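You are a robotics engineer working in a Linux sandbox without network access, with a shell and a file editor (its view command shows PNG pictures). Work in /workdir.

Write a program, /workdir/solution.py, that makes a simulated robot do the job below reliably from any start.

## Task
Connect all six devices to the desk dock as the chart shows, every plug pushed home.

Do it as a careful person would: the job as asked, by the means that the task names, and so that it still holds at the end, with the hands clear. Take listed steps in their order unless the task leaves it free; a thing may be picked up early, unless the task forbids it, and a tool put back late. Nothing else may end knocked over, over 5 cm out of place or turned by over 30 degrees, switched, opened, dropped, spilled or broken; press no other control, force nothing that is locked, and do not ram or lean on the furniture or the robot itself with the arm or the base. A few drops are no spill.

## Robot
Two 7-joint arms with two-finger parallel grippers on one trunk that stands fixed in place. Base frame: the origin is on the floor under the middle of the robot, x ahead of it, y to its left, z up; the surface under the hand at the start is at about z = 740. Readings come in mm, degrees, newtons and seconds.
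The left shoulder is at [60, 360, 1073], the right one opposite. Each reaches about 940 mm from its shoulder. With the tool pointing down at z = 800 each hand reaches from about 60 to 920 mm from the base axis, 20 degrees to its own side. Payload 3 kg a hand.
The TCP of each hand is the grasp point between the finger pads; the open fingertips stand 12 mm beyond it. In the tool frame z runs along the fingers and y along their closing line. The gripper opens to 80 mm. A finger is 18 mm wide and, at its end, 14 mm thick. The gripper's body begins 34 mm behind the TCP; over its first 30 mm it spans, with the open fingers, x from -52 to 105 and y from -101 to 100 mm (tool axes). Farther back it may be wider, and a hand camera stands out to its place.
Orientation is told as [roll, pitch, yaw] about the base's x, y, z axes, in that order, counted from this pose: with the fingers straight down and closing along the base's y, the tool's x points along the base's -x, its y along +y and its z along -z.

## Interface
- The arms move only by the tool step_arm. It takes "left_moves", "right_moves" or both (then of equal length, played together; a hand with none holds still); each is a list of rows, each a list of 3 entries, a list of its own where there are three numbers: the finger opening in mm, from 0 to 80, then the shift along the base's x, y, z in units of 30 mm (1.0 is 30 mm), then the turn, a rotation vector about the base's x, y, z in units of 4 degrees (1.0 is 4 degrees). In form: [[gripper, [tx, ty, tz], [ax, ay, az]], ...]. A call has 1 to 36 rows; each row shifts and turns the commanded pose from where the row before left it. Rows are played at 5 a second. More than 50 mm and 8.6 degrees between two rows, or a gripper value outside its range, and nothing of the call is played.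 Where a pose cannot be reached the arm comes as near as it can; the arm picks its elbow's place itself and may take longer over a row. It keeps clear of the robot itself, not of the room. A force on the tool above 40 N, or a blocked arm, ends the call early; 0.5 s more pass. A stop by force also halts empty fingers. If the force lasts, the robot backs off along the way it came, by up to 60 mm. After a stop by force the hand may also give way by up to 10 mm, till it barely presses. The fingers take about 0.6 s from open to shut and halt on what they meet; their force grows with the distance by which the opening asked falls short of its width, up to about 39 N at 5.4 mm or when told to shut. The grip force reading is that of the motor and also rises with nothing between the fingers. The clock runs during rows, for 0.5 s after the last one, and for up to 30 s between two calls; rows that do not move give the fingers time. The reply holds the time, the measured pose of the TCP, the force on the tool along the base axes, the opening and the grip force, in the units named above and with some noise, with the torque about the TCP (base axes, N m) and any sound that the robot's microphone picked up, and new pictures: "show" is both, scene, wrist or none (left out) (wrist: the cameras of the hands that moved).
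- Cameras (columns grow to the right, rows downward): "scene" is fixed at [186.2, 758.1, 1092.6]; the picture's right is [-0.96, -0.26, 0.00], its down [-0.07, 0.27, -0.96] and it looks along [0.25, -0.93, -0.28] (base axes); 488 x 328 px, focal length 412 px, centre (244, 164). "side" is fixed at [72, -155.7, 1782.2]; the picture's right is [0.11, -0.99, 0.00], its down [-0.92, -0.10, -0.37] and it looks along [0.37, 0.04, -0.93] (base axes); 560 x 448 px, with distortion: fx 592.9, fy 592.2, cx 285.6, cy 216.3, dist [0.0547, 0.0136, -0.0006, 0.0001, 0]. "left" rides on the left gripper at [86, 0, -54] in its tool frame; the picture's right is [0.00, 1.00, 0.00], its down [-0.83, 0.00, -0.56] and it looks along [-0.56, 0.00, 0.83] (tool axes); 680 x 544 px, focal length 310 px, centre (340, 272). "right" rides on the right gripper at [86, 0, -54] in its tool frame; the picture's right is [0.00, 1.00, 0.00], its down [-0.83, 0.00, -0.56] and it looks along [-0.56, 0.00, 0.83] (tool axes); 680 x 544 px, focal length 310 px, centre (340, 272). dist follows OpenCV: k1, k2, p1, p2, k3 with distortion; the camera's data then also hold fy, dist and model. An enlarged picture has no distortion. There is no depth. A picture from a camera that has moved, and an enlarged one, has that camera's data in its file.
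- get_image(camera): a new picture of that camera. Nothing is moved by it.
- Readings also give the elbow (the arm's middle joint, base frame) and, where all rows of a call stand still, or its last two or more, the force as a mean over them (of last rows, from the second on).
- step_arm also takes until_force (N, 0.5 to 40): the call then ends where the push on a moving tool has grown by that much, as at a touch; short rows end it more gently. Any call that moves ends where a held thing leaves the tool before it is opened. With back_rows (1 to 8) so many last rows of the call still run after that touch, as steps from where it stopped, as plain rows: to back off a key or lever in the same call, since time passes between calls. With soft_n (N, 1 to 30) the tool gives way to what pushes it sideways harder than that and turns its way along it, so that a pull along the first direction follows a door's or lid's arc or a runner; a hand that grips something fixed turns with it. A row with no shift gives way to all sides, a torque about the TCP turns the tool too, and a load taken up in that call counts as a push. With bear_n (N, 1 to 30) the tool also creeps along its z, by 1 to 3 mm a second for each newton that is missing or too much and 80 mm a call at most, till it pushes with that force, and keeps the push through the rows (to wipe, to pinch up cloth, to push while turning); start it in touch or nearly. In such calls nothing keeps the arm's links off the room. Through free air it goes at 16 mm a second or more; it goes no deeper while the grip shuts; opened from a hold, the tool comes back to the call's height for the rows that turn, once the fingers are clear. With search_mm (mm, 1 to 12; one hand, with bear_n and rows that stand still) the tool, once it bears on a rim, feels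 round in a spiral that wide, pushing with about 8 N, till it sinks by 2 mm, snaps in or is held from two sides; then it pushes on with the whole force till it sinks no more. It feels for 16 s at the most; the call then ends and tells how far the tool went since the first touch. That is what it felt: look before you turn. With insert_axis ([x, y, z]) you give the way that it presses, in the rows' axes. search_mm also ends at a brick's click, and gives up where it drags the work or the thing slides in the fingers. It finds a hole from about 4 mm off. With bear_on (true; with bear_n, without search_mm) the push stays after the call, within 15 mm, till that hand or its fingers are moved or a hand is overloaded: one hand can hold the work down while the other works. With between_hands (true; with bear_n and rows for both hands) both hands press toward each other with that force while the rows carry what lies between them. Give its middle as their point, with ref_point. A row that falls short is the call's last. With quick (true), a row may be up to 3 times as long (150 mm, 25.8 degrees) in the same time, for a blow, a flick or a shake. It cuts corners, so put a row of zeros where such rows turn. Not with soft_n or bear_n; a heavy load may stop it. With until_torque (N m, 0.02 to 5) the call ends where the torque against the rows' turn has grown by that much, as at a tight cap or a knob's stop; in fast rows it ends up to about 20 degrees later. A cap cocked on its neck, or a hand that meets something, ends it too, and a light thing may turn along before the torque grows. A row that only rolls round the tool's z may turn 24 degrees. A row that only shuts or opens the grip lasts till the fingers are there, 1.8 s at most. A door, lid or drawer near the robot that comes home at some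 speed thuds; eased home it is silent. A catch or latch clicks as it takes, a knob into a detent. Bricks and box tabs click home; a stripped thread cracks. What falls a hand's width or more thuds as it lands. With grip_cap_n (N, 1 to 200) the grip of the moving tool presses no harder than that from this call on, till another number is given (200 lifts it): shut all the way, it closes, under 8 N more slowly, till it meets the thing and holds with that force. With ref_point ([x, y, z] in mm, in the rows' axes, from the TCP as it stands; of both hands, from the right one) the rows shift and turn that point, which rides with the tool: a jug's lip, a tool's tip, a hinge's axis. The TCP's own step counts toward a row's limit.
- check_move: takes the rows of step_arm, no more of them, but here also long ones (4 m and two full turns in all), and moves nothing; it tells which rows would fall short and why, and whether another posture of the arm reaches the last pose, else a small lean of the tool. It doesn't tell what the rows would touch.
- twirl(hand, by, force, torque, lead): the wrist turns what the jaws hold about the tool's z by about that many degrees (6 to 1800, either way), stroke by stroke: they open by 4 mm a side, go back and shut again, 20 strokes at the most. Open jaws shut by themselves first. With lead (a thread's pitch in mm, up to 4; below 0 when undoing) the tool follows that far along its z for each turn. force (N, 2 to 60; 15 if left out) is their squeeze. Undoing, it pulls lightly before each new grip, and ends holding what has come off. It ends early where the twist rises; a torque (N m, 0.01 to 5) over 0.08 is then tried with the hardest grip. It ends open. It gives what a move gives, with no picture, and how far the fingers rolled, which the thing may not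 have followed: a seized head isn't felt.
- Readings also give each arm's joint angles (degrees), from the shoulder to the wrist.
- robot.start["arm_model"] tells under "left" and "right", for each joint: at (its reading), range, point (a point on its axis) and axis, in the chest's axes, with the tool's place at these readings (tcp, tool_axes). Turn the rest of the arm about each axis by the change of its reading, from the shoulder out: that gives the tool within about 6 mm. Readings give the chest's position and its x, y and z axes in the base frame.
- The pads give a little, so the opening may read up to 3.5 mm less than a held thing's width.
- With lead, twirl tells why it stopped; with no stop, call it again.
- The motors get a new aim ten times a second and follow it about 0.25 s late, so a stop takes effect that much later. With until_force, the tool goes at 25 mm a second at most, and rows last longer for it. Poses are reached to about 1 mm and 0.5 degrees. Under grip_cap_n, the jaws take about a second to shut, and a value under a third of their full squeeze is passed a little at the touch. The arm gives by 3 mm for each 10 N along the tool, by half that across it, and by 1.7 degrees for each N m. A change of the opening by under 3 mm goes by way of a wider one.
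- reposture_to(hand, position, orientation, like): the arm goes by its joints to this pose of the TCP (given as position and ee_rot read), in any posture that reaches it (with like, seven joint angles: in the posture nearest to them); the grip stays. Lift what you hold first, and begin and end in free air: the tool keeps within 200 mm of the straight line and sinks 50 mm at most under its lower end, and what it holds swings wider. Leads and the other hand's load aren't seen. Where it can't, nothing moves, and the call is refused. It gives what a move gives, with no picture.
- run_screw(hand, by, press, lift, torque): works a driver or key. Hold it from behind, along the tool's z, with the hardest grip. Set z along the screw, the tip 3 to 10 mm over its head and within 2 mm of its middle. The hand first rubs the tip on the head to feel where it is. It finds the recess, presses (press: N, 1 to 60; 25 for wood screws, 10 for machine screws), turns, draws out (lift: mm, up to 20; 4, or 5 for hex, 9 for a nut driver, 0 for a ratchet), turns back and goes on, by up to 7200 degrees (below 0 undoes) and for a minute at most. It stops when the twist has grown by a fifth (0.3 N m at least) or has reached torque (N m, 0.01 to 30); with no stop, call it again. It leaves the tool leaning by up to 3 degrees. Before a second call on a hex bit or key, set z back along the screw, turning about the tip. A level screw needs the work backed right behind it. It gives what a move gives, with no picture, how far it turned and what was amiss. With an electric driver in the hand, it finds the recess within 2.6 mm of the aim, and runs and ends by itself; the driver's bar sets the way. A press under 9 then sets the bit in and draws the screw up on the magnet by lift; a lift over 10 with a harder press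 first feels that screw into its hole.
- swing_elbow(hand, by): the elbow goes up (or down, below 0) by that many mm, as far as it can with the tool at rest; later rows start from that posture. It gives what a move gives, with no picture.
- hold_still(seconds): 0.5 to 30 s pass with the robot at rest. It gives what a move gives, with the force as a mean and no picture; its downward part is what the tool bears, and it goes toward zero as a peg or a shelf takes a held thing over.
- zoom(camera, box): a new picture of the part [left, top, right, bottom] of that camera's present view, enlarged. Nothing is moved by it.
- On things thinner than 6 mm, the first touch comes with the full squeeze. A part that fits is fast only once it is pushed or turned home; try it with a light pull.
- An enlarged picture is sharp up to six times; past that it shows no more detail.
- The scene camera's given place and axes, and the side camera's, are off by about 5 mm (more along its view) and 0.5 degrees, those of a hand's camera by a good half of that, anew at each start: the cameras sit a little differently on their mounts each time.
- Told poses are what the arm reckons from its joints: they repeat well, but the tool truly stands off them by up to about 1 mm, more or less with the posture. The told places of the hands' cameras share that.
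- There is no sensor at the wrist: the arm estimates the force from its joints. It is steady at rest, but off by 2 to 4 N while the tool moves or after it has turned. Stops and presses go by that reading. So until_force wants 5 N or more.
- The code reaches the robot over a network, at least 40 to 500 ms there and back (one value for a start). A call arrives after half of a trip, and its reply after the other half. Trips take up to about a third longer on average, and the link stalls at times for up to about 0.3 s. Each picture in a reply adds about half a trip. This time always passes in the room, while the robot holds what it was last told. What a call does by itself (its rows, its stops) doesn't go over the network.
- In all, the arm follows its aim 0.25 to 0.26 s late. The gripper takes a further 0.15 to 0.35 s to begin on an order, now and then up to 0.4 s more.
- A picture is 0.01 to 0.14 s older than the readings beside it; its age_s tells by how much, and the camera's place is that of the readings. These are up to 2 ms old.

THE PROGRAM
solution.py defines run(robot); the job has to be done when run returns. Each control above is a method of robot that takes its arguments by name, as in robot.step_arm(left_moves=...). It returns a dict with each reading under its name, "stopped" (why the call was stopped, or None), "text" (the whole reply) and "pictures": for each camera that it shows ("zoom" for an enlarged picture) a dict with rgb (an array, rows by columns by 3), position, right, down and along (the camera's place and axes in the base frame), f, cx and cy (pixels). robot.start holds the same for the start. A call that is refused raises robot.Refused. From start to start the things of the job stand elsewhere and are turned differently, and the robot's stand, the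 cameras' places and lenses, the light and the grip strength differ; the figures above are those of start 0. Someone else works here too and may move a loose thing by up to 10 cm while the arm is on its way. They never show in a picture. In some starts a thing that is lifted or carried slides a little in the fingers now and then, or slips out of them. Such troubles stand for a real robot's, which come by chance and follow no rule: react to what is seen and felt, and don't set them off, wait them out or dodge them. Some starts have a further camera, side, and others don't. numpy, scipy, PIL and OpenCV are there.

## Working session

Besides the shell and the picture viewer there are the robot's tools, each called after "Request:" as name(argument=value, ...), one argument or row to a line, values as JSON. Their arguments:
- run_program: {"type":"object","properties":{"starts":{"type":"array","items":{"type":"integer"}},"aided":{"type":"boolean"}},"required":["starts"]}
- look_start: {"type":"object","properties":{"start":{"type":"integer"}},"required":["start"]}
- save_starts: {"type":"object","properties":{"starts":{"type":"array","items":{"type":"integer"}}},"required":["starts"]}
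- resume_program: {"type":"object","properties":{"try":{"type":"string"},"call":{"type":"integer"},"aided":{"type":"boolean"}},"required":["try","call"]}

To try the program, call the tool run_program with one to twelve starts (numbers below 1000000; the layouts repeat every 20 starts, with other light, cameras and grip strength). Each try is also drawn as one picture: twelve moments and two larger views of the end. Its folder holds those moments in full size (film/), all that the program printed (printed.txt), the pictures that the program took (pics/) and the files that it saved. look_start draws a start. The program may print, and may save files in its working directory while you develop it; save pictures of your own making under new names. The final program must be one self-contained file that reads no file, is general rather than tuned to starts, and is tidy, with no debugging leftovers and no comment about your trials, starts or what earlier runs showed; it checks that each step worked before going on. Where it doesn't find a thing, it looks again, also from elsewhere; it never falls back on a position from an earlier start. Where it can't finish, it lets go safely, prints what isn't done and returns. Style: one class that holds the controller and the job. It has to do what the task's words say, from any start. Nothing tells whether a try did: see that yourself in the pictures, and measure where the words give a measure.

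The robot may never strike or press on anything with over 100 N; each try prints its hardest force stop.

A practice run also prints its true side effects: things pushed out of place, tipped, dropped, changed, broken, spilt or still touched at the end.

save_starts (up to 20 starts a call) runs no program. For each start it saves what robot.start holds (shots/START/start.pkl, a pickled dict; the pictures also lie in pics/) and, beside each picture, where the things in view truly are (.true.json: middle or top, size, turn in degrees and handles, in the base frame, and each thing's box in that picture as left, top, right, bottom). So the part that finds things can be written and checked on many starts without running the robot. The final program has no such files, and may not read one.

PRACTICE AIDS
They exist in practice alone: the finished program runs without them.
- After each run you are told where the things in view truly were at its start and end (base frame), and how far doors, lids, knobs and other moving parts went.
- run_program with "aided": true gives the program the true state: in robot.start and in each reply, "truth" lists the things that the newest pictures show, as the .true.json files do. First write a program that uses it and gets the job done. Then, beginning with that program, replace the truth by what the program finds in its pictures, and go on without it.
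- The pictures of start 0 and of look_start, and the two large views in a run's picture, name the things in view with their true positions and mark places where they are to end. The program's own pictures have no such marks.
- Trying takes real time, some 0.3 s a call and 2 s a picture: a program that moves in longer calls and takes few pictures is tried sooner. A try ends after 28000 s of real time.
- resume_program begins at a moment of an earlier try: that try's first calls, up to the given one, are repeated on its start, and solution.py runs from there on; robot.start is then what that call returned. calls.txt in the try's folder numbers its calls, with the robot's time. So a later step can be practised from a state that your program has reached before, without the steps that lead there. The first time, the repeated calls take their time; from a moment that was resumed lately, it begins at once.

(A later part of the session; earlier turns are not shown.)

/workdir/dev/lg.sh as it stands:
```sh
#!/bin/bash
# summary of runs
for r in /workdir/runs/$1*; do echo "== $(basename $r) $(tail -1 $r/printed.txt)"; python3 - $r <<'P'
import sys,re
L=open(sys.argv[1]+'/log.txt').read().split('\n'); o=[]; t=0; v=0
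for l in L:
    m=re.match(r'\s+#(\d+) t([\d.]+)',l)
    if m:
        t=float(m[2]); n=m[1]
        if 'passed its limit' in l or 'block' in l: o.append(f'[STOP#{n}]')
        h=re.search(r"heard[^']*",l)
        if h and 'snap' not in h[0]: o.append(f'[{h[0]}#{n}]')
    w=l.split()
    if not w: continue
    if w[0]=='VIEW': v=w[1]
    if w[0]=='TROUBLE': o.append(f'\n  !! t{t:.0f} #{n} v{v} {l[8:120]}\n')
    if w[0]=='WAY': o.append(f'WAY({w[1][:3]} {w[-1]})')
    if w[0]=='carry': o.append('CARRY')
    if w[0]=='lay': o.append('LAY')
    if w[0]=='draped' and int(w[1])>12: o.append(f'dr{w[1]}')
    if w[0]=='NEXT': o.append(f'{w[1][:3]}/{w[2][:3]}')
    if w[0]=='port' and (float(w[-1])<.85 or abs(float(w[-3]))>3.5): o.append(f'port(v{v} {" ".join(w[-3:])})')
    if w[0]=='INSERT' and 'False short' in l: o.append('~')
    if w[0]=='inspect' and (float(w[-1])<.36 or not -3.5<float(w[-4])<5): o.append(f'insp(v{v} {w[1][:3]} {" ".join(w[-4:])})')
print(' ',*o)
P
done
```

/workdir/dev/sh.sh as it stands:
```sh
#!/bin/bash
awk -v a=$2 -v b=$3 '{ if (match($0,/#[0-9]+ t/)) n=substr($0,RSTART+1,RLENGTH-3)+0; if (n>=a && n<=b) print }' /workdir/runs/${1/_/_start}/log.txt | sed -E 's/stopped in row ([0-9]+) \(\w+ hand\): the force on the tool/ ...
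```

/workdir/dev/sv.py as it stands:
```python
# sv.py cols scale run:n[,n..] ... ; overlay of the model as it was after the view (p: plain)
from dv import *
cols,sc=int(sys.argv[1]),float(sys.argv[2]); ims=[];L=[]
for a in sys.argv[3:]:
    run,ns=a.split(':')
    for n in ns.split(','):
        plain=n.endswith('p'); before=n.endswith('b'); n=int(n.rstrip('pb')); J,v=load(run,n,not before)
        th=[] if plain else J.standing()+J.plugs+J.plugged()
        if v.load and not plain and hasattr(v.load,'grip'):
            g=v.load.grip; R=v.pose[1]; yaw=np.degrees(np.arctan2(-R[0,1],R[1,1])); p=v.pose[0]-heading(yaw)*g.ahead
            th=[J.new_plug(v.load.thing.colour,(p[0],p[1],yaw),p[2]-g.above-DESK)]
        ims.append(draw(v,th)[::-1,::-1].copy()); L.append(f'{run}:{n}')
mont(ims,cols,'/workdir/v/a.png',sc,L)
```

Request:
run_program(
  starts=[109,111,105,112,102,104,106,107,108,110,115,117],
)

```text
start 109: the program ran to its end; ended at 3071 s after 1522 calls; force stops 7, the hardest at 40 N; side effects: dk dock tipped; picture: runs/027_start109/film.png
truly, at the start (base frame, mm): yellow lead middle [297.0, 126.0, 742.0]; yellow plug middle [422.0, -60.0, 747.0], turned -90.0 degrees; yellow plug middle [422.0, 311.0, 747.0], turned -90.0 degrees; blue lead middle [346.0, 124.0, 742.0]; blue plug middle [408.0, -12.0, 745.0], turned -105.0 degrees; blue plug middle [467.0, 212.0, 745.0], turned -105.0 degrees; black lead middle [393.0, 98.0, 744.0]; black plug middle [426.0, 35.0, 745.0], turned -92.0 degrees; green lead middle [388.0, -189.0, 743.0]; green plug middle [457.0, -149.0, 745.0], turned -95.0 degrees; green plug middle [450.0, -240.0, 745.0], turned -95.0 degrees; red lead middle [347.0, -236.0, 742.0]; red plug middle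 [419.0, -107.0, 745.0], turned -80.0 degrees; red plug middle [458.0, -335.0, 745.0], turned -80.0 degrees; white lead middle [317.0, -237.0, 742.0]; white plug middle [489.0, -80.0, 745.0], turned -103.0 degrees
truly, at the end (base frame, mm): yellow lead middle [483.0, 151.0, 767.0]; yellow plug middle [607.0, -6.0, 839.0], turned -90.0 degrees; yellow plug middle [545.0, 327.0, 768.0], turned -90.0 degrees; blue lead middle [523.0, 118.0, 794.0]; blue plug middle [607.0, 31.0, 839.0], turned -90.0 degrees; blue plug middle [528.0, 215.0, 768.0], turned -90.0 degrees; black lead middle [508.0, 90.0, 762.0]; black plug middle [512.0, 134.0, 747.0], turned 108.0 degrees; green lead middle [508.0, -404.0, 776.0]; green plug middle [490.0, -422.0, 749.0], turned 27.0 degrees; green plug middle [531.0, -360.0, 768.0], turned -2.0 degrees; red lead middle [439.0, -294.0, 744.0]; red plug middle [487.0, -139.0, 745.0], turned -61.0 degrees; red plug middle [551.0, -368.0, 766.0], turned -50.0 degrees; white lead middle [459.0, -226.0, 750.0]; white plug middle [514.0, -28.0, 757.0], turned -38.0 degrees
 white plug is out of reach of the fingers
1848 s: the blue lead is out of reach of the fingers
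1852 s: the blue lead is out of reach of the fingers
1860 s: the blue lead is out of reach of the fingers
1863 s: the blue lead is out of reach of the fingers
1866 s: the blue plug is out of reach of the fingers
1870 s: the blue lead is out of reach of the fingers
1874 s: the blue lead is out of reach of the fingers
1881 s: the white lead is out of reach of the fingers
1884 s: the white lead is out of reach of the fingers
1888 s: the white plug is out of reach of the fingers
1892 s: the blue lead is out of reach of the fingers
1896 s: the blue lead is out of reach of the fingers
1903 s: the blue lead is out of reach of the fingers
1907 s: the blue lead is out of reach of the fingers
1910 s: the blue plug is out of reach of the fingers
1923 s: no room to push the projector against the rail
1935 s: the blue lead is out of reach of the fingers
1939 s: the blue lead is out of reach of the fingers
1946 s: the white lead is out of reach of the fingers
1950 s: the white lead is out of reach of the fingers
1953 s: the white plug is out of reach of the fingers
1957 s: the blue lead is out of reach of the fingers
1960 s: the blue lead is out of reach of the fingers
1968 s: the blue lead is out of reach of the fingers
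1971 s: the blue lead is out of reach of the fingers
1975 s: the blue plug is out of reach of the fingers
1979 s: the left hand was stopped: stopped in row 4 (left hand): the force on the tool passed its limit at 40 N (the readings are from after the stop); the commanded pose is now the measured one
2001 s: no room to push the projector against the rail
2088 s: the dock does not come to stand against the rail
2100 s: no room to push the projector against the rail
2187 s: the dock does not come to stand against the rail
2198 s: no room to push the projector against the rail
2285 s: the dock does not come to stand against the rail
2416 s: the dock is not to be seen
2648 s: the speaker does not come to stand against the rail
2737 s: the projector does not come to stand against the rail
2873 s: the speaker does not come to stand against the rail
2996 s: the projector does not come to stand against the rail
Not done: the black plug in the dock.
Not done: the blue plug in the dock.
Not done: the yellow plug in the dock.
Not done: the white plug in the projector.
Not done: the red plug in the dock.
Not done: the green plug in the dock.
t 3070.8 views 415 calls 1522

start 111: the program ran to its end; ended at 638 s after 366 calls; force stops 1, the hardest at 40 N; side effects: none; picture: runs/027_start111/film.png
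truly, at the start (base frame, mm): yellow lead middle [351.0, 149.0, 742.0]; yellow plug middle [480.0, -35.0, 747.0], turned -89.0 degrees; yellow plug middle [474.0, 336.0, 747.0], turned -89.0 degrees; blue lead middle [380.0, 112.0, 742.0]; blue plug middle [476.0, -3.0, 745.0], turned -91.0 degrees; blue plug middle [475.0, 228.0, 745.0], turned -89.0 degrees; black lead middle [405.0, 113.0, 744.0]; black plug middle [431.0, 46.0, 745.0], turned -99.0 degrees; green lead middle [421.0, -199.0, 743.0]; green plug middle [490.0, -157.0, 745.0], turned -94.0 degrees; green plug middle [484.0, -249.0, 745.0], turned -94.0 degrees; red lead middle [350.0, -238.0, 742.0]; red plug middle [413.0, -103.0, 745.0], turned -76.0 degrees; red plug middle [467.0, -328.0, 745.0], turned -76.0 degrees; white lead middle [339.0, -292.0, 743.0]; white plug middle [496.0, -115.0, 745.0], turned -98.0 degrees
truly, at the end (base frame, mm): yellow lead middle [420.0, 135.0, 748.0]; yellow plug middle [545.0, -50.0, 768.0], turned -91.0 degrees; yellow plug middle [545.0, 322.0, 768.0], turned -90.0 degrees; blue lead middle [441.0, 95.0, 752.0]; blue plug middle [543.0, -12.0, 767.0], turned -90.0 degrees; blue plug middle [528.0, 207.0, 768.0], turned -91.0 degrees; black lead middle [466.0, 74.0, 752.0]; black plug middle [543.0, 26.0, 768.0], turned -90.0 degrees; green lead middle [482.0, -214.0, 764.0]; green plug middle [545.0, -164.0, 768.0], turned -90.0 degrees; green plug middle [550.0, -263.0, 768.0], turned -90.0 degrees; red lead middle [454.0, -242.0, 752.0]; red plug middle [542.0, -126.0, 768.0], turned -90.0 degrees; red plug middle [552.0, -358.0, 768.0], turned -90.0 degrees; white lead middle [413.0, -292.0, 750.0]; white plug middle [543.0, -88.0, 768.0],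 turned -90.0 degrees
t 637.9 views 73 calls 366

start 105: the program ran to its end; ended at 686 s after 444 calls; force stops 4, the hardest at 40 N; side effects: none; picture: runs/027_start105/film.png
truly, at the start (base frame, mm): yellow lead middle [410.0, 133.0, 743.0]; yellow plug middle [527.0, -58.0, 747.0], turned -93.0 degrees; yellow plug middle [544.0, 313.0, 747.0], turned -93.0 degrees; blue lead middle [333.0, 75.0, 742.0]; blue plug middle [397.0, -60.0, 745.0], turned -104.0 degrees; blue plug middle [452.0, 164.0, 745.0], turned -104.0 degrees; black lead middle [503.0, 96.0, 744.0]; black plug middle [538.0, 35.0, 745.0], turned -90.0 degrees; green lead middle [431.0, -208.0, 746.0]; green plug middle [502.0, -169.0, 746.0], turned -96.0 degrees; green plug middle [491.0, -264.0, 746.0], turned -99.0 degrees; red lead middle [388.0, -234.0, 743.0]; red plug middle [468.0, -109.0, 745.0], turned -83.0 degrees; red plug middle [493.0, -334.0, 746.0], turned -82.0 degrees; white lead middle [467.0, -318.0, 742.0]; white plug middle [551.0, -111.0, 745.0], turned -81.0 degrees
truly, at the end (base frame, mm): yellow lead middle [477.0, 152.0, 749.0]; yellow plug middle [595.0, -41.0, 768.0], turned -90.0 degrees; yellow plug middle [595.0, 309.0, 768.0], turned -90.0 degrees; blue lead middle [489.0, 106.0, 752.0]; blue plug middle [592.0, -3.0, 768.0], turned -90.0 degrees; blue plug middle [577.0, 219.0, 768.0], turned -90.0 degrees; black lead middle [524.0, 85.0, 751.0]; black plug middle [593.0, 35.0, 768.0], turned -90.0 degrees; green lead middle [531.0, -197.0, 763.0]; green plug middle [595.0, -155.0, 768.0], turned -90.0 degrees; green plug middle [600.0, -240.0, 768.0], turned -90.0 degrees; red lead middle [505.0, -235.0, 751.0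]; red plug middle [591.0, -118.0, 767.0], turned -87.0 degrees; red plug middle [602.0, -348.0, 768.0], turned -90.0 degrees; white lead middle [461.0, -264.0, 749.0]; white plug middle [593.0, -79.0, 768.0], turned -90.0 degrees
551 s: the fingers did not close on the white plug alone
t 686.4 views 93 calls 444

start 112: the program ran to its end; ended at 458 s after 313 calls; force stops 1, the hardest at 40 N; side effects: none; picture: runs/027_start112/film.png
truly, at the start (base frame, mm): yellow lead middle [295.0, 174.0, 742.0]; yellow plug middle [381.0, -33.0, 747.0], turned -101.0 degrees; yellow plug middle [455.0, 331.0, 747.0], turned -102.0 degrees; blue lead middle [393.0, 113.0, 742.0]; blue plug middle [488.0, -3.0, 745.0], turned -90.0 degrees; blue plug middle [488.0, 228.0, 745.0], turned -90.0 degrees; black lead middle [424.0, 100.0, 744.0]; black plug middle [458.0, 38.0, 745.0], turned -92.0 degrees; green lead middle [399.0, -225.0, 745.0]; green plug middle [471.0, -192.0, 745.0], turned -99.0 degrees; green plug middle [460.0, -273.0, 745.0], turned -93.0 degrees; red lead middle [406.0, -246.0, 744.0]; red plug middle [487.0, -132.0, 745.0], turned -93.0 degrees; red plug middle [509.0, -360.0, 745.0], turned -90.0 degrees; white lead middle [308.0, -290.0, 742.0]; white plug middle [414.0, -93.0, 745.0], turned -85.0 degrees
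truly, at the end (base frame, mm): yellow lead middle [418.0, 149.0, 748.0]; yellow plug middle [545.0, -36.0, 768.0], turned -90.0 degrees; yellow plug middle [545.0, 337.0, 768.0], turned -90.0 degrees; blue lead middle [442.0, 113.0, 753.0]; blue plug middle [543.0, 2.0, 768.0], turned -90.0 degrees; blue plug middle [528.0, 228.0, 768.0], turned -90.0 degrees; black lead middle [471.0, 87.0, 751.0]; black plug middle [543.0, 40.0, 768.0], turned -90.0 degrees; green lead middle [481.0, -193.0, 762.0]; green plug middle [545.0, -150.0, 768.0], turned -90.0 degrees; green plug middle [551.0, -233.0, 768.0], turned -90.0 degrees; red lead middle [467.0, -231.0, 759.0]; red plug middle [542.0, -112.0, 768.0], turned -90.0 degrees; red plug middle [552.0, -353.0, 768.0], turned -90.0 degrees; white lead middle [414.0, -261.0, 750.0]; white plug middle [543.0, -74.0, 768.0], turned -90.0 degrees
t 458.2 views 68 calls 313

start 102: the program ran to its end; ended at 444 s after 280 calls; force stops 0; side effects: none; picture: runs/027_start102/film.png
truly, at the start (base frame, mm): yellow lead middle [432.0, 244.0, 743.0]; yellow plug middle [571.0, 66.0, 747.0], turned -87.0 degrees; yellow plug middle [545.0, 436.0, 747.0], turned -86.0 degrees; blue lead middle [426.0, 237.0, 743.0]; blue plug middle [499.0, 107.0, 745.0], turned -100.0 degrees; blue plug middle [538.0, 335.0, 745.0], turned -102.0 degrees; black lead middle [542.0, 276.0, 744.0]; black plug middle [545.0, 205.0, 745.0], turned -118.0 degrees; green lead middle [457.0, -87.0, 746.0]; green plug middle [519.0, -41.0, 746.0], turned -89.0 degrees; green plug middle [528.0, -122.0, 746.0], turned -82.0 degrees; red lead middle [492.0, -129.0, 742.0]; red plug middle [584.0, -13.0, 745.0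], turned -90.0 degrees; red plug middle [586.0, -244.0, 745.0], turned -89.0 degrees; white lead middle [391.0, -171.0, 742.0]; white plug middle [470.0, 39.0, 745.0], turned -77.0 degrees
truly, at the end (base frame, mm): yellow lead middle [529.0, 239.0, 749.0]; yellow plug middle [645.0, 59.0, 768.0], turned -90.0 degrees; yellow plug middle [645.0, 420.0, 768.0], turned -90.0 degrees; blue lead middle [543.0, 218.0, 754.0]; blue plug middle [643.0, 97.0, 768.0], turned -90.0 degrees; blue plug middle [628.0, 340.0, 768.0], turned -90.0 degrees; black lead middle [574.0, 204.0, 751.0]; black plug middle [643.0, 135.0, 768.0], turned -90.0 degrees; green lead middle [582.0, -103.0, 764.0]; green plug middle [645.0, -55.0, 768.0], turned -90.0 degrees; green plug middle [651.0, -149.0, 768.0], turned -90.0 degrees; red lead middle [556.0, -134.0, 752.0]; red plug middle [642.0, -17.0, 768.0], turned -90.0 degrees; red plug middle [652.0, -249.0, 768.0], turned -90.0 degrees; white lead middle [513.0, -161.0, 749.0]; white plug middle [643.0, 21.0, 767.0], turned -90.0 degrees
t 444.0 views 64 calls 280

start 104: the program ran to its end; ended at 472 s after 287 calls; force stops 2, the hardest at 40 N; side effects: none; picture: runs/027_start104/film.png
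truly, at the start (base frame, mm): yellow lead middle [335.0, 135.0, 742.0]; yellow plug middle [466.0, -48.0, 747.0], turned -89.0 degrees; yellow plug middle [458.0, 323.0, 747.0], turned -89.0 degrees; blue lead middle [338.0, 106.0, 742.0]; blue plug middle [448.0, 5.0, 745.0], turned -82.0 degrees; blue plug middle [414.0, 234.0, 745.0], turned -83.0 degrees; black lead middle [409.0, 141.0, 744.0]; black plug middle [429.0, 73.0, 745.0], turned -104.0 degrees; green lead middle [375.0, -222.0, 743.0]; green plug middle [431.0, -164.0, 745.0], turned -78.0 degrees; green plug middle [449.0, -254.0, 745.0], turned -78.0 degrees; red lead middle [338.0, -213.0, 742.0]; red plug middle [456.0, -122.0, 745.0], turned -104.0 degrees; red plug middle [402.0, -347.0, 745.0], turned -104.0 degrees; white lead middle [307.0, -290.0, 742.0]; white plug middle [381.0, -79.0, 745.0], turned -76.0 degrees
truly, at the end (base frame, mm): yellow lead middle [417.0, 140.0, 749.0]; yellow plug middle [545.0, -41.0, 768.0], turned -90.0 degrees; yellow plug middle [545.0, 327.0, 768.0], turned -90.0 degrees; blue lead middle [442.0, 111.0, 752.0]; blue plug middle [543.0, -3.0, 768.0], turned -90.0 degrees; blue plug middle [528.0, 230.0, 768.0], turned -90.0 degrees; black lead middle [468.0, 90.0, 752.0]; black plug middle [543.0, 35.0, 768.0], turned -90.0 degrees; green lead middle [483.0, -205.0, 764.0]; green plug middle [546.0, -155.0, 768.0], turned -90.0 degrees; green plug middle [551.0, -253.0, 768.0], turned -90.0 degrees; red lead middle [456.0, -235.0, 752.0]; red plug middle [542.0, -117.0, 768.0], turned -90.0 degrees; red plug middle [552.0, -351.0, 768.0], turned -90.0 degrees; white lead middle [413.0, -264.0, 749.0]; white plug middle [543.0, -79.0, 768.0],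 turned -90.0 degrees
t 471.8 views 62 calls 287

start 106: the program ran to its end; ended at 512 s after 346 calls; force stops 1, the hardest at 40 N; side effects: none; picture: runs/027_start106/film.png
truly, at the start (base frame, mm): yellow lead middle [350.0, 183.0, 742.0]; yellow plug middle [480.0, 0.0, 747.0], turned -89.0 degrees; yellow plug middle [472.0, 371.0, 747.0], turned -89.0 degrees; blue lead middle [373.0, 135.0, 742.0]; blue plug middle [498.0, 52.0, 745.0], turned -73.0 degrees; blue plug middle [429.0, 273.0, 745.0], turned -73.0 degrees; black lead middle [421.0, 157.0, 744.0]; black plug middle [457.0, 97.0, 745.0], turned -89.0 degrees; green lead middle [373.0, -149.0, 743.0]; green plug middle [449.0, -123.0, 745.0], turned -106.0 degrees; green plug middle [425.0, -211.0, 745.0], turned -106.0 degrees; red lead middle [342.0, -200.0, 743.0]; red plug middle [422.0, -85.0, 746.0], turned -90.0 degrees; red plug middle [449.0, -308.0, 745.0], turned -89.0 degrees; white lead middle [357.0, -219.0, 743.0]; white plug middle [499.0, -45.0, 745.0], turned -95.0 degrees
truly, at the end (base frame, mm): yellow lead middle [417.0, 194.0, 749.0]; yellow plug middle [545.0, 14.0, 768.0], turned -90.0 degrees; yellow plug middle [545.0, 381.0, 768.0], turned -90.0 degrees; blue lead middle [440.0, 160.0, 753.0]; blue plug middle [543.0, 52.0, 768.0], turned -90.0 degrees; blue plug middle [528.0, 271.0, 768.0], turned -90.0 degrees; black lead middle [467.0, 141.0, 751.0]; black plug middle [543.0, 90.0, 768.0], turned -90.0 degrees; green lead middle [482.0, -145.0, 763.0]; green plug middle [546.0, -100.0, 768.0], turned -90.0 degrees; green plug middle [551.0, -192.0, 768.0], turned -89.0 degrees; red lead middle [454.0, -180.0, 754.0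]; red plug middle [542.0, -62.0, 768.0], turned -90.0 degrees; red plug middle [552.0, -293.0, 768.0], turned -90.0 degrees; white lead middle [430.0, -207.0, 749.0]; white plug middle [543.0, -24.0, 768.0], turned -90.0 degrees
188 s: the right hand falls short
t 511.5 views 76 calls 346

start 107: the program ran to its end; ended at 621 s after 383 calls; force stops 0; side effects: none; picture: runs/027_start107/film.png
truly, at the start (base frame, mm): yellow lead middle [274.0, 212.0, 740.0]; yellow plug middle [341.0, -2.0, 747.0], turned -106.0 degrees; yellow plug middle [446.0, 354.0, 747.0], turned -106.0 degrees; blue lead middle [393.0, 163.0, 742.0]; blue plug middle [488.0, 47.0, 745.0], turned -90.0 degrees; blue plug middle [488.0, 278.0, 745.0], turned -90.0 degrees; black lead middle [450.0, 138.0, 744.0]; black plug middle [488.0, 79.0, 745.0], turned -87.0 degrees; green lead middle [376.0, -174.0, 743.0]; green plug middle [438.0, -122.0, 745.0], turned -85.0 degrees; green plug middle [446.0, -214.0, 745.0], turned -85.0 degrees; red lead middle [374.0, -182.0, 742.0]; red plug middle [480.0, -79.0, 745.0], turned -97.0 degrees; red plug middle [452.0, -308.0, 745.0], turned -97.0 degrees; white lead middle [318.0, -233.0, 742.0]; white plug middle [425.0, -36.0, 745.0], turned -85.0 degrees
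truly, at the end (base frame, mm): yellow lead middle [416.0, 185.0, 749.0]; yellow plug middle [545.0, 6.0, 768.0], turned -90.0 degrees; yellow plug middle [545.0, 369.0, 768.0], turned -90.0 degrees; blue lead middle [441.0, 153.0, 752.0]; blue plug middle [543.0, 44.0, 768.0], turned -90.0 degrees; blue plug middle [528.0, 267.0, 768.0], turned -90.0 degrees; black lead middle [471.0, 130.0, 751.0]; black plug middle [543.0, 82.0, 768.0], turned -90.0 degrees; green lead middle [482.0, -153.0, 763.0]; green plug middle [545.0, -108.0, 768.0], turned -90.0 degrees; green plug middle [551.0, -197.0, 768.0], turned -90.0 degrees; red lead middle [456.0, -188.0, 752.0]; red plug middle [542.0, -70.0, 768.0], turned -90.0 degrees; red plug middle [552.0, -304.0, 768.0], turned -90.0 degrees; white lead middle [411.0, -214.0, 749.0]; white plug middle [543.0, -32.0, 768.0], turned -90.0 degrees
430 s: the yellow port of the router is not where it was
467 s: the yellow port of the router is not where it was
t 621.2 views 82 calls 383

start 108: the program ran to its end; ended at 498 s after 296 calls; force stops 0; side effects: none; picture: runs/027_start108/film.png
truly, at the start (base frame, mm): yellow lead middle [273.0, 162.0, 739.0]; yellow plug middle [420.0, -6.0, 747.0], turned -83.0 degrees; yellow plug middle [374.0, 362.0, 747.0], turned -83.0 degrees; blue lead middle [347.0, 177.0, 742.0]; blue plug middle [447.0, 67.0, 745.0], turned -87.0 degrees; blue plug middle [436.0, 297.0, 745.0], turned -87.0 degrees; black lead middle [434.0, 166.0, 744.0]; black plug middle [467.0, 104.0, 745.0], turned -92.0 degrees; green lead middle [391.0, -186.0, 743.0]; green plug middle [457.0, -144.0, 745.0], turned -91.0 degrees; green plug middle [456.0, -214.0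, 745.0], turned -73.0 degrees; red lead middle [389.0, -186.0, 742.0]; red plug middle [479.0, -72.0, 745.0], turned -90.0 degrees; red plug middle [486.0, -301.0, 745.0], turned -93.0 degrees; white lead middle [362.0, -209.0, 742.0]; white plug middle [498.0, -31.0, 745.0], turned -94.0 degrees
truly, at the end (base frame, mm): yellow lead middle [417.0, 190.0, 749.0]; yellow plug middle [545.0, 9.0, 768.0], turned -90.0 degrees; yellow plug middle [545.0, 377.0, 768.0], turned -90.0 degrees; blue lead middle [441.0, 158.0, 753.0]; blue plug middle [543.0, 47.0, 768.0], turned -90.0 degrees; blue plug middle [528.0, 277.0, 768.0], turned -90.0 degrees; black lead middle [465.0, 139.0, 752.0]; black plug middle [543.0, 85.0, 768.0], turned -90.0 degrees; green lead middle [481.0, -145.0, 764.0]; green plug middle [546.0, -105.0, 768.0], turned -90.0 degrees; green plug middle [551.0, -184.0, 768.0], turned -90.0 degrees; red lead middle [455.0, -183.0, 752.0]; red plug middle [542.0, -67.0, 768.0], turned -90.0 degrees; red plug middle [552.0, -298.0, 768.0], turned -90.0 degrees; white lead middle [413.0, -206.0, 749.0]; white plug middle [543.0, -29.0, 768.0], turned -90.0 degrees
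t 497.7 views 64 calls 296

start 110: the program ran to its end; ended at 441 s after 292 calls; force stops 0; side effects: none; picture: runs/027_start110/film.png
truly, at the start (base frame, mm): yellow lead middle [406.0, 95.0, 742.0]; yellow plug middle [581.0, -44.0, 747.0], turned -72.0 degrees; yellow plug middle [469.0, 309.0, 747.0], turned -72.0 degrees; blue lead middle [441.0, 126.0, 742.0]; blue plug middle [537.0, 12.0, 745.0], turned -89.0 degrees; blue plug middle [534.0, 243.0, 745.0], turned -89.0 degrees; black lead middle [504.0, 129.0, 744.0]; black plug middle [526.0, 62.0, 745.0], turned -102.0 degrees; green lead middle [523.0, -262.0, 743.0]; green plug middle [572.0, -199.0, 745.0], turned -72.0 degrees; green plug middle [600.0, -286.0, 745.0], turned -72.0 degrees; red lead middle [488.0, -212.0, 742.0]; red plug middle [612.0, -130.0, 745.0], turned -108.0 degrees; red plug middle [542.0, -350.0, 745.0], turned -108.0 degrees; white lead middle [416.0, -273.0, 742.0]; white plug middle [549.0, -93.0, 745.0], turned -93.0 degrees
truly, at the end (base frame, mm): yellow lead middle [520.0, 147.0, 749.0]; yellow plug middle [645.0, -41.0, 768.0], turned -90.0 degrees; yellow plug middle [645.0, 340.0, 768.0], turned -90.0 degrees; blue lead middle [545.0, 117.0, 752.0]; blue plug middle [643.0, -3.0, 768.0], turned -90.0 degrees; blue plug middle [628.0, 242.0, 768.0], turned -90.0 degrees; black lead middle [566.0, 84.0, 753.0]; black plug middle [643.0, 35.0, 768.0], turned -90.0 degrees; green lead middle [581.0, -197.0, 763.0]; green plug middle [646.0, -155.0, 768.0], turned -90.0 degrees; green plug middle [651.0, -238.0, 768.0], turned -90.0 degrees; red lead middle [553.0, -226.0, 752.0]; red plug middle [642.0, -117.0, 768.0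], turned -90.0 degrees; red plug middle [652.0, -334.0, 768.0], turned -90.0 degrees; white lead middle [513.0, -262.0, 749.0]; white plug middle [643.0, -79.0, 768.0], turned -90.0 degrees
t 440.5 views 65 calls 292

start 115: the program ran to its end; ended at 568 s after 296 calls; force stops 0; side effects: none; picture: runs/027_start115/film.png
truly, at the start (base frame, mm): yellow lead middle [465.0, 45.0, 742.0]; yellow plug middle [590.0, -141.0, 747.0], turned -90.0 degrees; yellow plug middle [590.0, 230.0, 747.0], turned -90.0 degrees; blue lead middle [494.0, 13.0, 742.0]; blue plug middle [588.0, -103.0, 745.0], turned -90.0 degrees; blue plug middle [588.0, 128.0, 745.0], turned -90.0 degrees; black lead middle [523.0, -10.0, 744.0]; black plug middle [563.0, -68.0, 745.0], turned -86.0 degrees; green lead middle [506.0, -334.0, 743.0]; green plug middle [579.0, -301.0, 745.0], turned -100.0 degrees; green plug middle [563.0, -391.0, 745.0], turned -100.0 degrees; red lead middle [482.0, -332.0, 742.0]; red plug middle [570.0, -214.0, 745.0], turned -88.0 degrees; red plug middle [579.0, -445.0, 745.0], turned -88.0 degrees; white lead middle [451.0, -359.0, 742.0]; white plug middle [579.0, -176.0, 745.0], turned -91.0 degrees
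truly, at the end (base frame, mm): yellow lead middle [520.0, 53.0, 748.0]; yellow plug middle [645.0, -134.0, 768.0], turned -90.0 degrees; yellow plug middle [645.0, 246.0, 768.0], turned -90.0 degrees; blue lead middle [541.0, 18.0, 752.0]; blue plug middle [643.0, -96.0, 768.0], turned -90.0 degrees; blue plug middle [627.0, 139.0, 768.0], turned -90.0 degrees; black lead middle [566.0, -12.0, 752.0]; black plug middle [643.0, -58.0, 768.0], turned -90.0 degrees; green lead middle [582.0, -292.0, 762.0]; green plug middle [645.0, -248.0, 768.0], turned -90.0 degrees; green plug middle [650.0, -338.0, 768.0], turned -90.0 degrees; red lead middle [554.0, -322.0, 752.0]; red plug middle [642.0, -210.0, 768.0], turned -90.0 degrees; red plug middle [652.0, -433.0, 768.0], turned -90.0 degrees; white lead middle [510.0, -351.0, 749.0]; white plug middle [643.0, -172.0, 768.0], turned -90.0 degrees
t 567.6 views 64 calls 296

start 117: the program ran to its end; ended at 451 s after 299 calls; force stops 1, the hardest at 40 N; side effects: none; picture: runs/027_start117/film.png
truly, at the start (base frame, mm): yellow lead middle [351.0, 148.0, 742.0]; yellow plug middle [482.0, -33.0, 747.0], turned -88.0 degrees; yellow plug middle [470.0, 338.0, 747.0], turned -88.0 degrees; blue lead middle [392.0, 108.0, 742.0]; blue plug middle [498.0, 3.0, 745.0], turned -84.0 degrees; blue plug middle [474.0, 233.0, 745.0], turned -84.0 degrees; black lead middle [448.0, 104.0, 744.0]; black plug middle [483.0, 42.0, 745.0], turned -91.0 degrees; green lead middle [372.0, -199.0, 745.0]; green plug middle [448.0, -168.0, 746.0], turned -103.0 degrees; green plug middle [425.0, -260.0, 746.0], turned -104.0 degrees; red lead middle [421.0, -243.0, 742.0]; red plug middle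 [505.0, -121.0, 745.0], turned -86.0 degrees; red plug middle [523.0, -351.0, 745.0], turned -86.0 degrees; white lead middle [360.0, -274.0, 742.0]; white plug middle [483.0, -87.0, 745.0], turned -90.0 degrees
truly, at the end (base frame, mm): yellow lead middle [412.0, 140.0, 748.0]; yellow plug middle [545.0, -34.0, 768.0], turned -90.0 degrees; yellow plug middle [545.0, 314.0, 767.0], turned -90.0 degrees; blue lead middle [438.0, 105.0, 752.0]; blue plug middle [543.0, 4.0, 768.0], turned -90.0 degrees; blue plug middle [528.0, 210.0, 768.0], turned -90.0 degrees; black lead middle [471.0, 91.0, 751.0]; black plug middle [543.0, 42.0, 768.0], turned -90.0 degrees; green lead middle [482.0, -196.0, 763.0]; green plug middle [545.0, -148.0, 768.0], turned -90.0 degrees; green plug middle [551.0, -245.0, 768.0], turned -90.0 degrees; red lead middle [457.0, -229.0, 751.0]; red plug middle [541.0, -109.0, 767.0], turned -90.0 degrees; red plug middle [552.0, -348.0, 768.0], turned -90.0 degrees; white lead middle [414.0, -262.0, 749.0]; white plug middle [542.0, -72.0, 768.0], turned -89.0 degrees
157 s: the right hand falls short
t 450.5 views 63 calls 299
```

```bash
cd /workdir/dev; bash lg.sh 027_start109 | head -24 | cut -c1-330; grep -E '^(port|INSERT|inspect)' ../runs/027_start109/log.txt | head -44 | cut -c1-130
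```

```text
== 027_start109 t 3070.8 views 415 calls 1522
  CARRY gre/doc gre/spe red/doc red/mic whi/doc whi/pro bla/doc blu/doc blu/dri yel/doc yel/rou insp(v57 whi -5.4 -2.8 0 0.75) insp(v59 whi -5.1 -2.7 0 0.64) ~ ~ ~ ~ insp(v60 red -6.5 -2.4 2 0.44) insp(v62 red -6.1 -3.4 -1 0.46) ~ ~ [heard: pop#317] 
  !! t625 #317 v62 the red plug does not enter the port of the dock
 LAY ~ ~ ~ ~ ~ ~ insp(v72 whi 5.6 0.6 0 0.64) gre/doc 
  !! t759 #396 v80 the green lead is out of reach of the fingers
 [heard: pop#404] 
  !! t774 #404 v84 the green lead is out of reach of the fingers
 
  !! t778 #406 v85 the green lead is out of reach of the fingers
 
  !! t780 #408 v86 the green plug is out of reach of the fingers
 gre/doc 
  !! t783 #410 v87 the green lead is out of reach of the fingers
 
  !! t786 #412 v88 the green lead is out of reach of the fingers
 
  !! t792 #416 v90 the green lead is out of reach of the fingers
 
  !! t795 #418 v91 the green lead is out of reach of the fingers
 
  !! t798 #420 v92 the green plug is out of reach of the fingers
 gre/doc [STOP#424] 
  !! t804 #424 v93 the right hand was stopped: stopped in row 3 (right hand): the force on the tool passed its limit at 40 N (the r
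 gre/doc [STOP#442] 
port green dock -2.9 -2.8 1.0
INSERT green dock snap True short [ 4.9 -0.1  0.7] [0.9, -2.1, 1.5] True snap
port green speaker -1.2 -3.2 1.0
INSERT green speaker snap True short [ 2.2 -0.1  0.1] [-1.6, 0.8, -1.8] True snap
port red dock -0.4 -3.6 1.0
INSERT red dock snap True short [ 5.5 -0.5  0.2] [-1.5, 0.0, -2.4] True snap
port red microphone -2.2 -3.2 1.0
INSERT red microphone snap True short [4.3 0.1 0. ] [-3.7, 1.6, 0.8] True snap
port white dock 0.4 -3.6 0.99
INSERT white dock snap True short [ 3.9 -0.2  0. ] [-0.5, 0.7, 2.6] True snap
port white projector 0.0 -3.2 0.99
INSERT white projector snap True short [ 2.  -0.2  0. ] [-18.4, 2.4, -1.6] False snap
port black dock 2.8 0.1 1.0
INSERT black dock snap True short [3.6 0.3 0.2] [-0.4, 0.2, 0.2] True snap
port blue dock -0.2 -0.2 1.0
INSERT blue dock snap True short [0.1 0.3 0.1] [-14.8, 3.9, 3.0] False snap
port blue drive 0.2 -0.3 1.0
INSERT blue drive snap True short [-0.5  1.3  0.1] [-18.1, -2.9, 1.0] False snap
port yellow dock 0.0 -0.2 1.0
INSERT yellow dock snap True short [1.2 0.1 0.4] [-17.0, 4.6, 4.5] False snap
port yellow router 0.2 -0.6 1.0
INSERT yellow router snap True short [ 1.2  0.1 -0.1] [-21.1, -0.6, -0.2] False snap
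inspect yellow router -0.4 0.3 1 0.72
inspect blue drive 1.6 0.0 2 0.69
inspect black dock -1.1 0.1 0 0.4
inspect blue dock -0.2 0.1 0 0.68
inspect yellow dock -0.4 0.3 1 0.61
inspect white dock -5.4 -2.8 0 0.75
inspect white dock -5.1 -2.7 0 0.64
INSERT white dock snap False short [ 5.1  1.9 -0.1] [-3.3, -5.7, 1.1] True None
INSERT white dock snap False short [ 5.2  1.9 -0.1] [-8.1, -8.0, 2.1] False None
INSERT white dock snap False short [ 5.1  2.  -0.2] [-19.3, -11.6, 4.6] False None
INSERT white dock snap False short [ 4.9  2.1 -0.3] [-27.6, -11.7, 6.2] False None
inspect red dock -6.5 -2.4 2 0.44
inspect red dock -6.1 -3.4 -1 0.46
INSERT red dock snap False short [6.  2.  0.2] [-2.3, -4.9, 1.1] True None
INSERT red dock snap False short [ 4.4  1.2 -0.5] [-10.4, -13.6, 5.3] False None
inspect green speaker -2.8 1.6 0 0.8
inspect green speaker -2.3 1.8 0 0.79
INSERT green speaker snap False short [ 2.  -0.6  0. ] [-18.4, 2.3, -0.3] False None
INSERT green speaker snap False short [ 0.4 -0.8  0.1] [-22.8, 3.1, -1.0] False None
INSERT green speaker snap False short [-0.2 -1.1  0. ] [-27.7, 4.3, 0.0] False None
inspect red microphone -2.3 -0.0 -2 0.44
inspect red microphone -2.6 2.2 3 0.44
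```

```bash
cd /workdir/dev; bash lg.sh 027_start109 | grep -v 'out of reach' | grep -v '^ *$' | sed -n 4,50p | cut -c1-150; python sv.py 4 0.55 027_109:57,60,64,66,80,93,120,160,200,260,300,340
```

```text
 LAY ~ ~ ~ ~ ~ ~ insp(v72 whi 5.6 0.6 0 0.64) gre/doc 
 [heard: pop#404] 
 gre/doc 
 gre/doc [STOP#424] 
  !! t804 #424 v93 the right hand was stopped: stopped in row 3 (right hand): the force on the tool passed its limit at 40 N (the r
 gre/doc [STOP#442] 
  !! t842 #442 v97 the left hand was stopped: stopped in row 4 (left hand): the force on the tool passed its limit at 40 N (the rea
 red/doc [STOP#477] [STOP#478] [STOP#480] 
  !! t1032 #529 v131 the dock is not to be seen
 red/doc 
  !! t1141 #575 v138 the dock does not come to stand against the rail
 red/doc port(v145 -4.8 4.1 0.04) 
  !! t1219 #613 v145 the red port of the dock is not where it was
 LAY red/doc port(v150 -1.3 -6.6 0.44) 
  !! t1292 #649 v150 the red port of the dock is not where it was
 LAY insp(v151 whi -4.9 -1.0 -1 0.62) insp(v153 whi 14.2 -0.2 -2 0.44) [STOP#662] 
  !! t1312 #662 v153 the right hand was stopped: stopped in row 7 (right hand): the force on the tool passed its limit at 40 N (the r
 insp(v164 gre -9.7 -7.8 -12 0.0) insp(v167 gre -6.9 1.2 -26 0.0) insp(v168 whi -1.8 6.0 -28 0.0) insp(v170 whi -3.7 0.4 2 0.0) insp(v171 yel -5.3 4.2
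  !! t1429 #721 v173 the fingers did not close on the yellow plug alone
 insp(v174 blu 0.6 7.5 -2 0.0) insp(v176 blu 9.4 -2.2 -28 0.0) 
  !! t1451 #736 v176 the fingers did not close on the blue plug alone
 insp(v177 bla 8.9 -8.6 -20 0.03) insp(v179 bla 5.1 1.0 18 0.01) 
  !! t1475 #752 v179 the fingers did not close on the black plug alone
 bla/doc 
  !! t1605 #819 v208 the black plug is not to be seen
 bla/doc 
  !! t1671 #845 v221 the black plug is not to be seen
 bla/doc 
  !! t1734 #869 v233 the black plug is not to be seen
 bla/doc 
 blu/doc 
 WAY(whi 69) 
 blu/doc 
 WAY(whi 69) 
 blu/doc 
 WAY(whi 69) 
 whi/pro [heard: pop#963] 
  !! t1923 #966 v280 no room to push the projector against the rail
 blu/doc 
 WAY(whi 69) 
 yel/doc [STOP#995] [heard: pop#995] 
  !! t1979 #995 v292 the left hand was stopped: stopped in row 4 (left hand): the force on the tool passed its limit at 40 N (the rea
 whi/pro 
  !! t2001 #1007 v297 no room to push the projector against the rail
 yel/doc 
  !! t2088 #1053 v304 the dock does not come to stand against the rail
 whi/pro 
```

View /workdir/v/a.png

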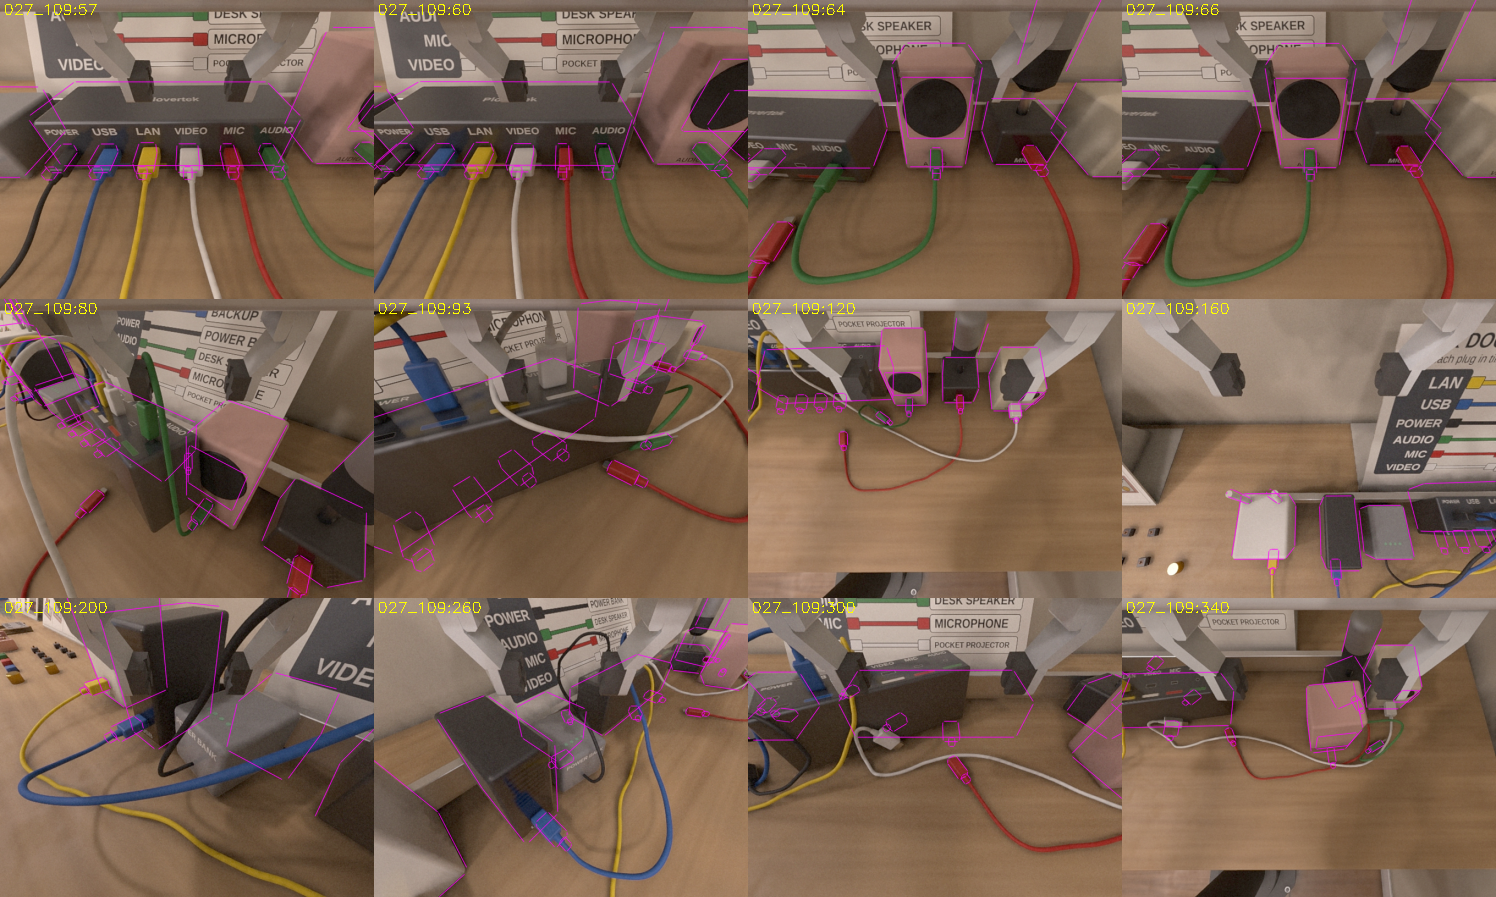

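```bash
cd /workdir/dev; bash sh.sh 027_109 312 318 150 | grep -v cand; echo ...; bash sh.sh 027_109 366 396 150 | grep -v cand | grep -v '^travel'
```

```text
#312 t600.2 r n2 p[531.3, -112.9, 792.3] r[-0.2, -14.0, -0.1] F[-0.5, 0.6, 1.3] w21.1  
#313 t602.3 r n6 p[531.2, -112.5, 778.1] r[-0.2, -14.0, -0.1] F[0.6, -1.8, -0.3] w21.1  
#314 t604.0 r n2 p[530.7, -114.7, 778.2] r[-0.4, -13.9, -0.4] F[-1.4, -3.4, -0.5] w11.5  
gripped -0.5 ahead -19.9 high 0.2 [-1.4, -3.4, -0.5]
#315 t605.9 r n6 p[531.3, -115.1, 777.9] r[0.1, -13.7, 0.0] F[-2.3, -4.9, 1.1] w11.5 STOP5 
INSERT red dock snap False short [6.  2.  0.2] [-2.3, -4.9, 1.1] True None
#316 t623.2 r n2 p[532.9, -114.3, 778.6] r[-0.1, -14.0, 0.2] F[-10.4, -13.6, 5.3] w11.5  ['the right tool went since the first touch: [1.3, 0.5, 1.0]'
INSERT red dock snap False short [ 4.4  1.2 -0.5] [-10.4, -13.6, 5.3] False None
#317 t625.1 r n5 p[509.3, -108.9, 777.5] r[0.3, -13.9, 0.9] F[-1.6, -0.3, 0.7] w11.5  ['heard: pop']
TROUBLE the red plug does not enter the port of the dock
lay down red (np.float64(40.76764188667267), array([ 489.3, -116.9,    0. ]))
travel right [[469.0, -117.0, 791.0]] lean 14 lack -1.5 ends [ 7.8 30. ]
#318 t626.7 r n3 p[469.2, -117.2, 790.1] r[-0.1, -13.9, -0.2] F[-1.3, -2.5, -0.8] w11.5  
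...
#366 t702.1 r n5 p[532.8, -458.4, 784.2] r[0.0, -13.6, -0.1] F[-0.8, 0.5, -0.4] w31.7 STOP4 
pushed projector short 2.9 [-0.8, 0.5, -0.4] True
#367 t703.7 r n3 p[508.6, -458.6, 784.7] r[0.0, -13.8, -0.1] F[-0.8, -1.3, -0.6] w31.7  
#368 t705.6 r n4 p[464.8, -456.3, 893.1] r[-0.1, -5.9, 0.1] F[-0.2, 0.9, 0.0] w79.7  
VIEW 74 #369 cpu 53
confirm projector [ 544.4 -456.8    0. ] -> [ 537.2 -456.8    0. ] 0.74
push plans projector 547.3 [[0.0, 0.0], [547.0, 14.0], [547.0, 32.0], [547.0, 43.0]]
#370 t708.7 r n4 p[511.8, -457.2, 783.5] r[0.3, -14.2, 0.1] F[-1.7, 1.6, -0.3] w32.0  
#371 t712.2 r n13 p[532.8, -458.6, 784.2] r[0.2, -13.6, -0.1] F[-1.6, -0.5, -2.5] w32.0 STOP13 
#372 t714.0 r n5 p[532.8, -458.4, 783.7] r[0.1, -13.4, -0.1] F[-0.2, 0.5, 0.3] w32.0 STOP5 
pushed projector short 2.9 [-0.2, 0.5, 0.3] True
#373 t715.5 r n3 p[508.3, -457.8, 783.4] r[0.1, -13.5, -0.1] F[2.4, -1.7, 1.5] w32.0  
#374 t717.3 r n4 p[465.1, -457.7, 893.0] r[0.3, -5.9, -0.1] F[0.5, -1.4, 1.1] w80.0  
VIEW 75 #375 cpu 54
confirm projector [ 544.4 -456.8    0. ] -> [ 536.8 -456.8    0.4] 0.75
push plans projector 547.3 [[0.0, 0.0], [547.0, 14.0], [547.0, 32.0], [547.0, 43.0]]
#376 t719.9 r n4 p[510.9, -456.0, 783.8] r[-0.1, -13.9, 0.2] F[0.6, -1.2, 2.6] w32.3  
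#377 t723.2 r n13 p[532.8, -457.1, 784.5] r[-0.1, -13.9, 0.1] F[-1.6, -0.1, 1.2] w32.3 STOP12 
#378 t725.0 r n5 p[532.8, -456.6, 785.6] r[-0.2, -13.4, 0.0] F[0.3, -1.7, 0.2] w32.3 STOP4 
pushed projector short 2.9 [0.3, -1.7, 0.2] True
#379 t726.5 r n3 p[508.2, -456.8, 784.6] r[0.1, -13.9, -0.1] F[0.9, 0.3, -1.3] w32.3  
#380 t728.3 r n4 p[465.9, -456.1, 893.4] r[0.0, -6.1, 0.2] F[1.3, 0.4, -3.1] w79.7  
VIEW 76 #381 cpu 54
confirm projector [ 544.4 -456.8    0. ] -> [ 536.8 -456.8    0.4] 0.75
NEXT green dock red190 gre50
#382 t731.1 r n6 p[438.6, -259.7, 975.1] r[-0.3, 10.0, 0.0] F[-0.8, 1.6, -2.0] w79.7  
VIEW 77 #383 cpu 54
#384 t736.5 r n7 p[525.9, -139.8, 830.2] r[-0.1, -28.0, -12.4] F[-0.1, 0.2, 1.4] w43.5  
VIEW 78 #385 cpu 57
sighted green [ 548.5 -144.7  -12.5] -> [ 543.7 -136.7   83.5] 0.45
DRAW green [ 543.7 -136.7   83.5] 6 [ 491.  -155.3  752. ] [ 448.7 -170.7  754. ] [ 501.5 -152.1   25.1]
#386 t740.7 r n6 p[491.0, -154.8, 786.5] r[0.0, 0.1, 6.7] F[2.7, 1.9, -2.2] w19.5  
#387 t742.0 r n2 p[491.1, -155.6, 777.9] r[0.0, 0.1, 6.7] F[0.1, 2.1, 1.2] w19.8  
#388 t744.2 r n6 p[491.0, -154.5, 760.3] r[0.1, -0.1, 6.6] F[0.0, 0.6, -1.2] w19.8  
#389 t746.4 r n9 p[491.4, -155.2, 753.7] r[0.1, -0.1, 6.6] F[2.4, -1.0, 0.8] w19.8 STOP6 
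#390 t748.2 r n2 p[491.1, -155.0, 754.0] r[0.1, -0.1, 6.6] F[-0.1, 2.3, 1.9] w2.9  
#391 t749.8 r n11 p[488.5, -155.2, 754.6] r[0.1, -0.2, 5.8] F[-0.7, 4.8, -0.3] w2.9 STOP3 
#392 t751.5 r n2 p[489.1, -156.4, 753.9] r[0.1, -0.2, 5.2] F[1.2, 0.7, -1.6] w16.0  
#393 t753.1 r n4 p[488.8, -156.5, 781.8] r[-0.1, -0.1, 5.3] F[3.7, 1.2, -6.0] w16.0  
#394 t755.7 r n6 p[479.4, -161.9, 829.5] r[-0.4, -21.6, 25.1] F[1.0, 2.8, -5.6] w44.2  
VIEW 79 #395 cpu 59
sighted green [ 501.5 -152.1   25.1] -> [ 620.8 -172.    37. ] 0.47
#396 t759.3 r n4 p[545.8, -228.4, 915.7] r[0.3, -10.0, 37.2] F[-2.3, 1.6, -9.8] w44.5  
VIEW 80 #397 cpu 60
sighted green [ 620.8 -172.    37. ] -> [ 620.8 -172.    37. ] 0.47
TROUBLE the green lead is out of reach of the fingers
```

```bash
cd /workdir/dev; python sv.py 4 0.55 027_109:72,73,74,75,76,77,78,79
```

```text
(no output)
```

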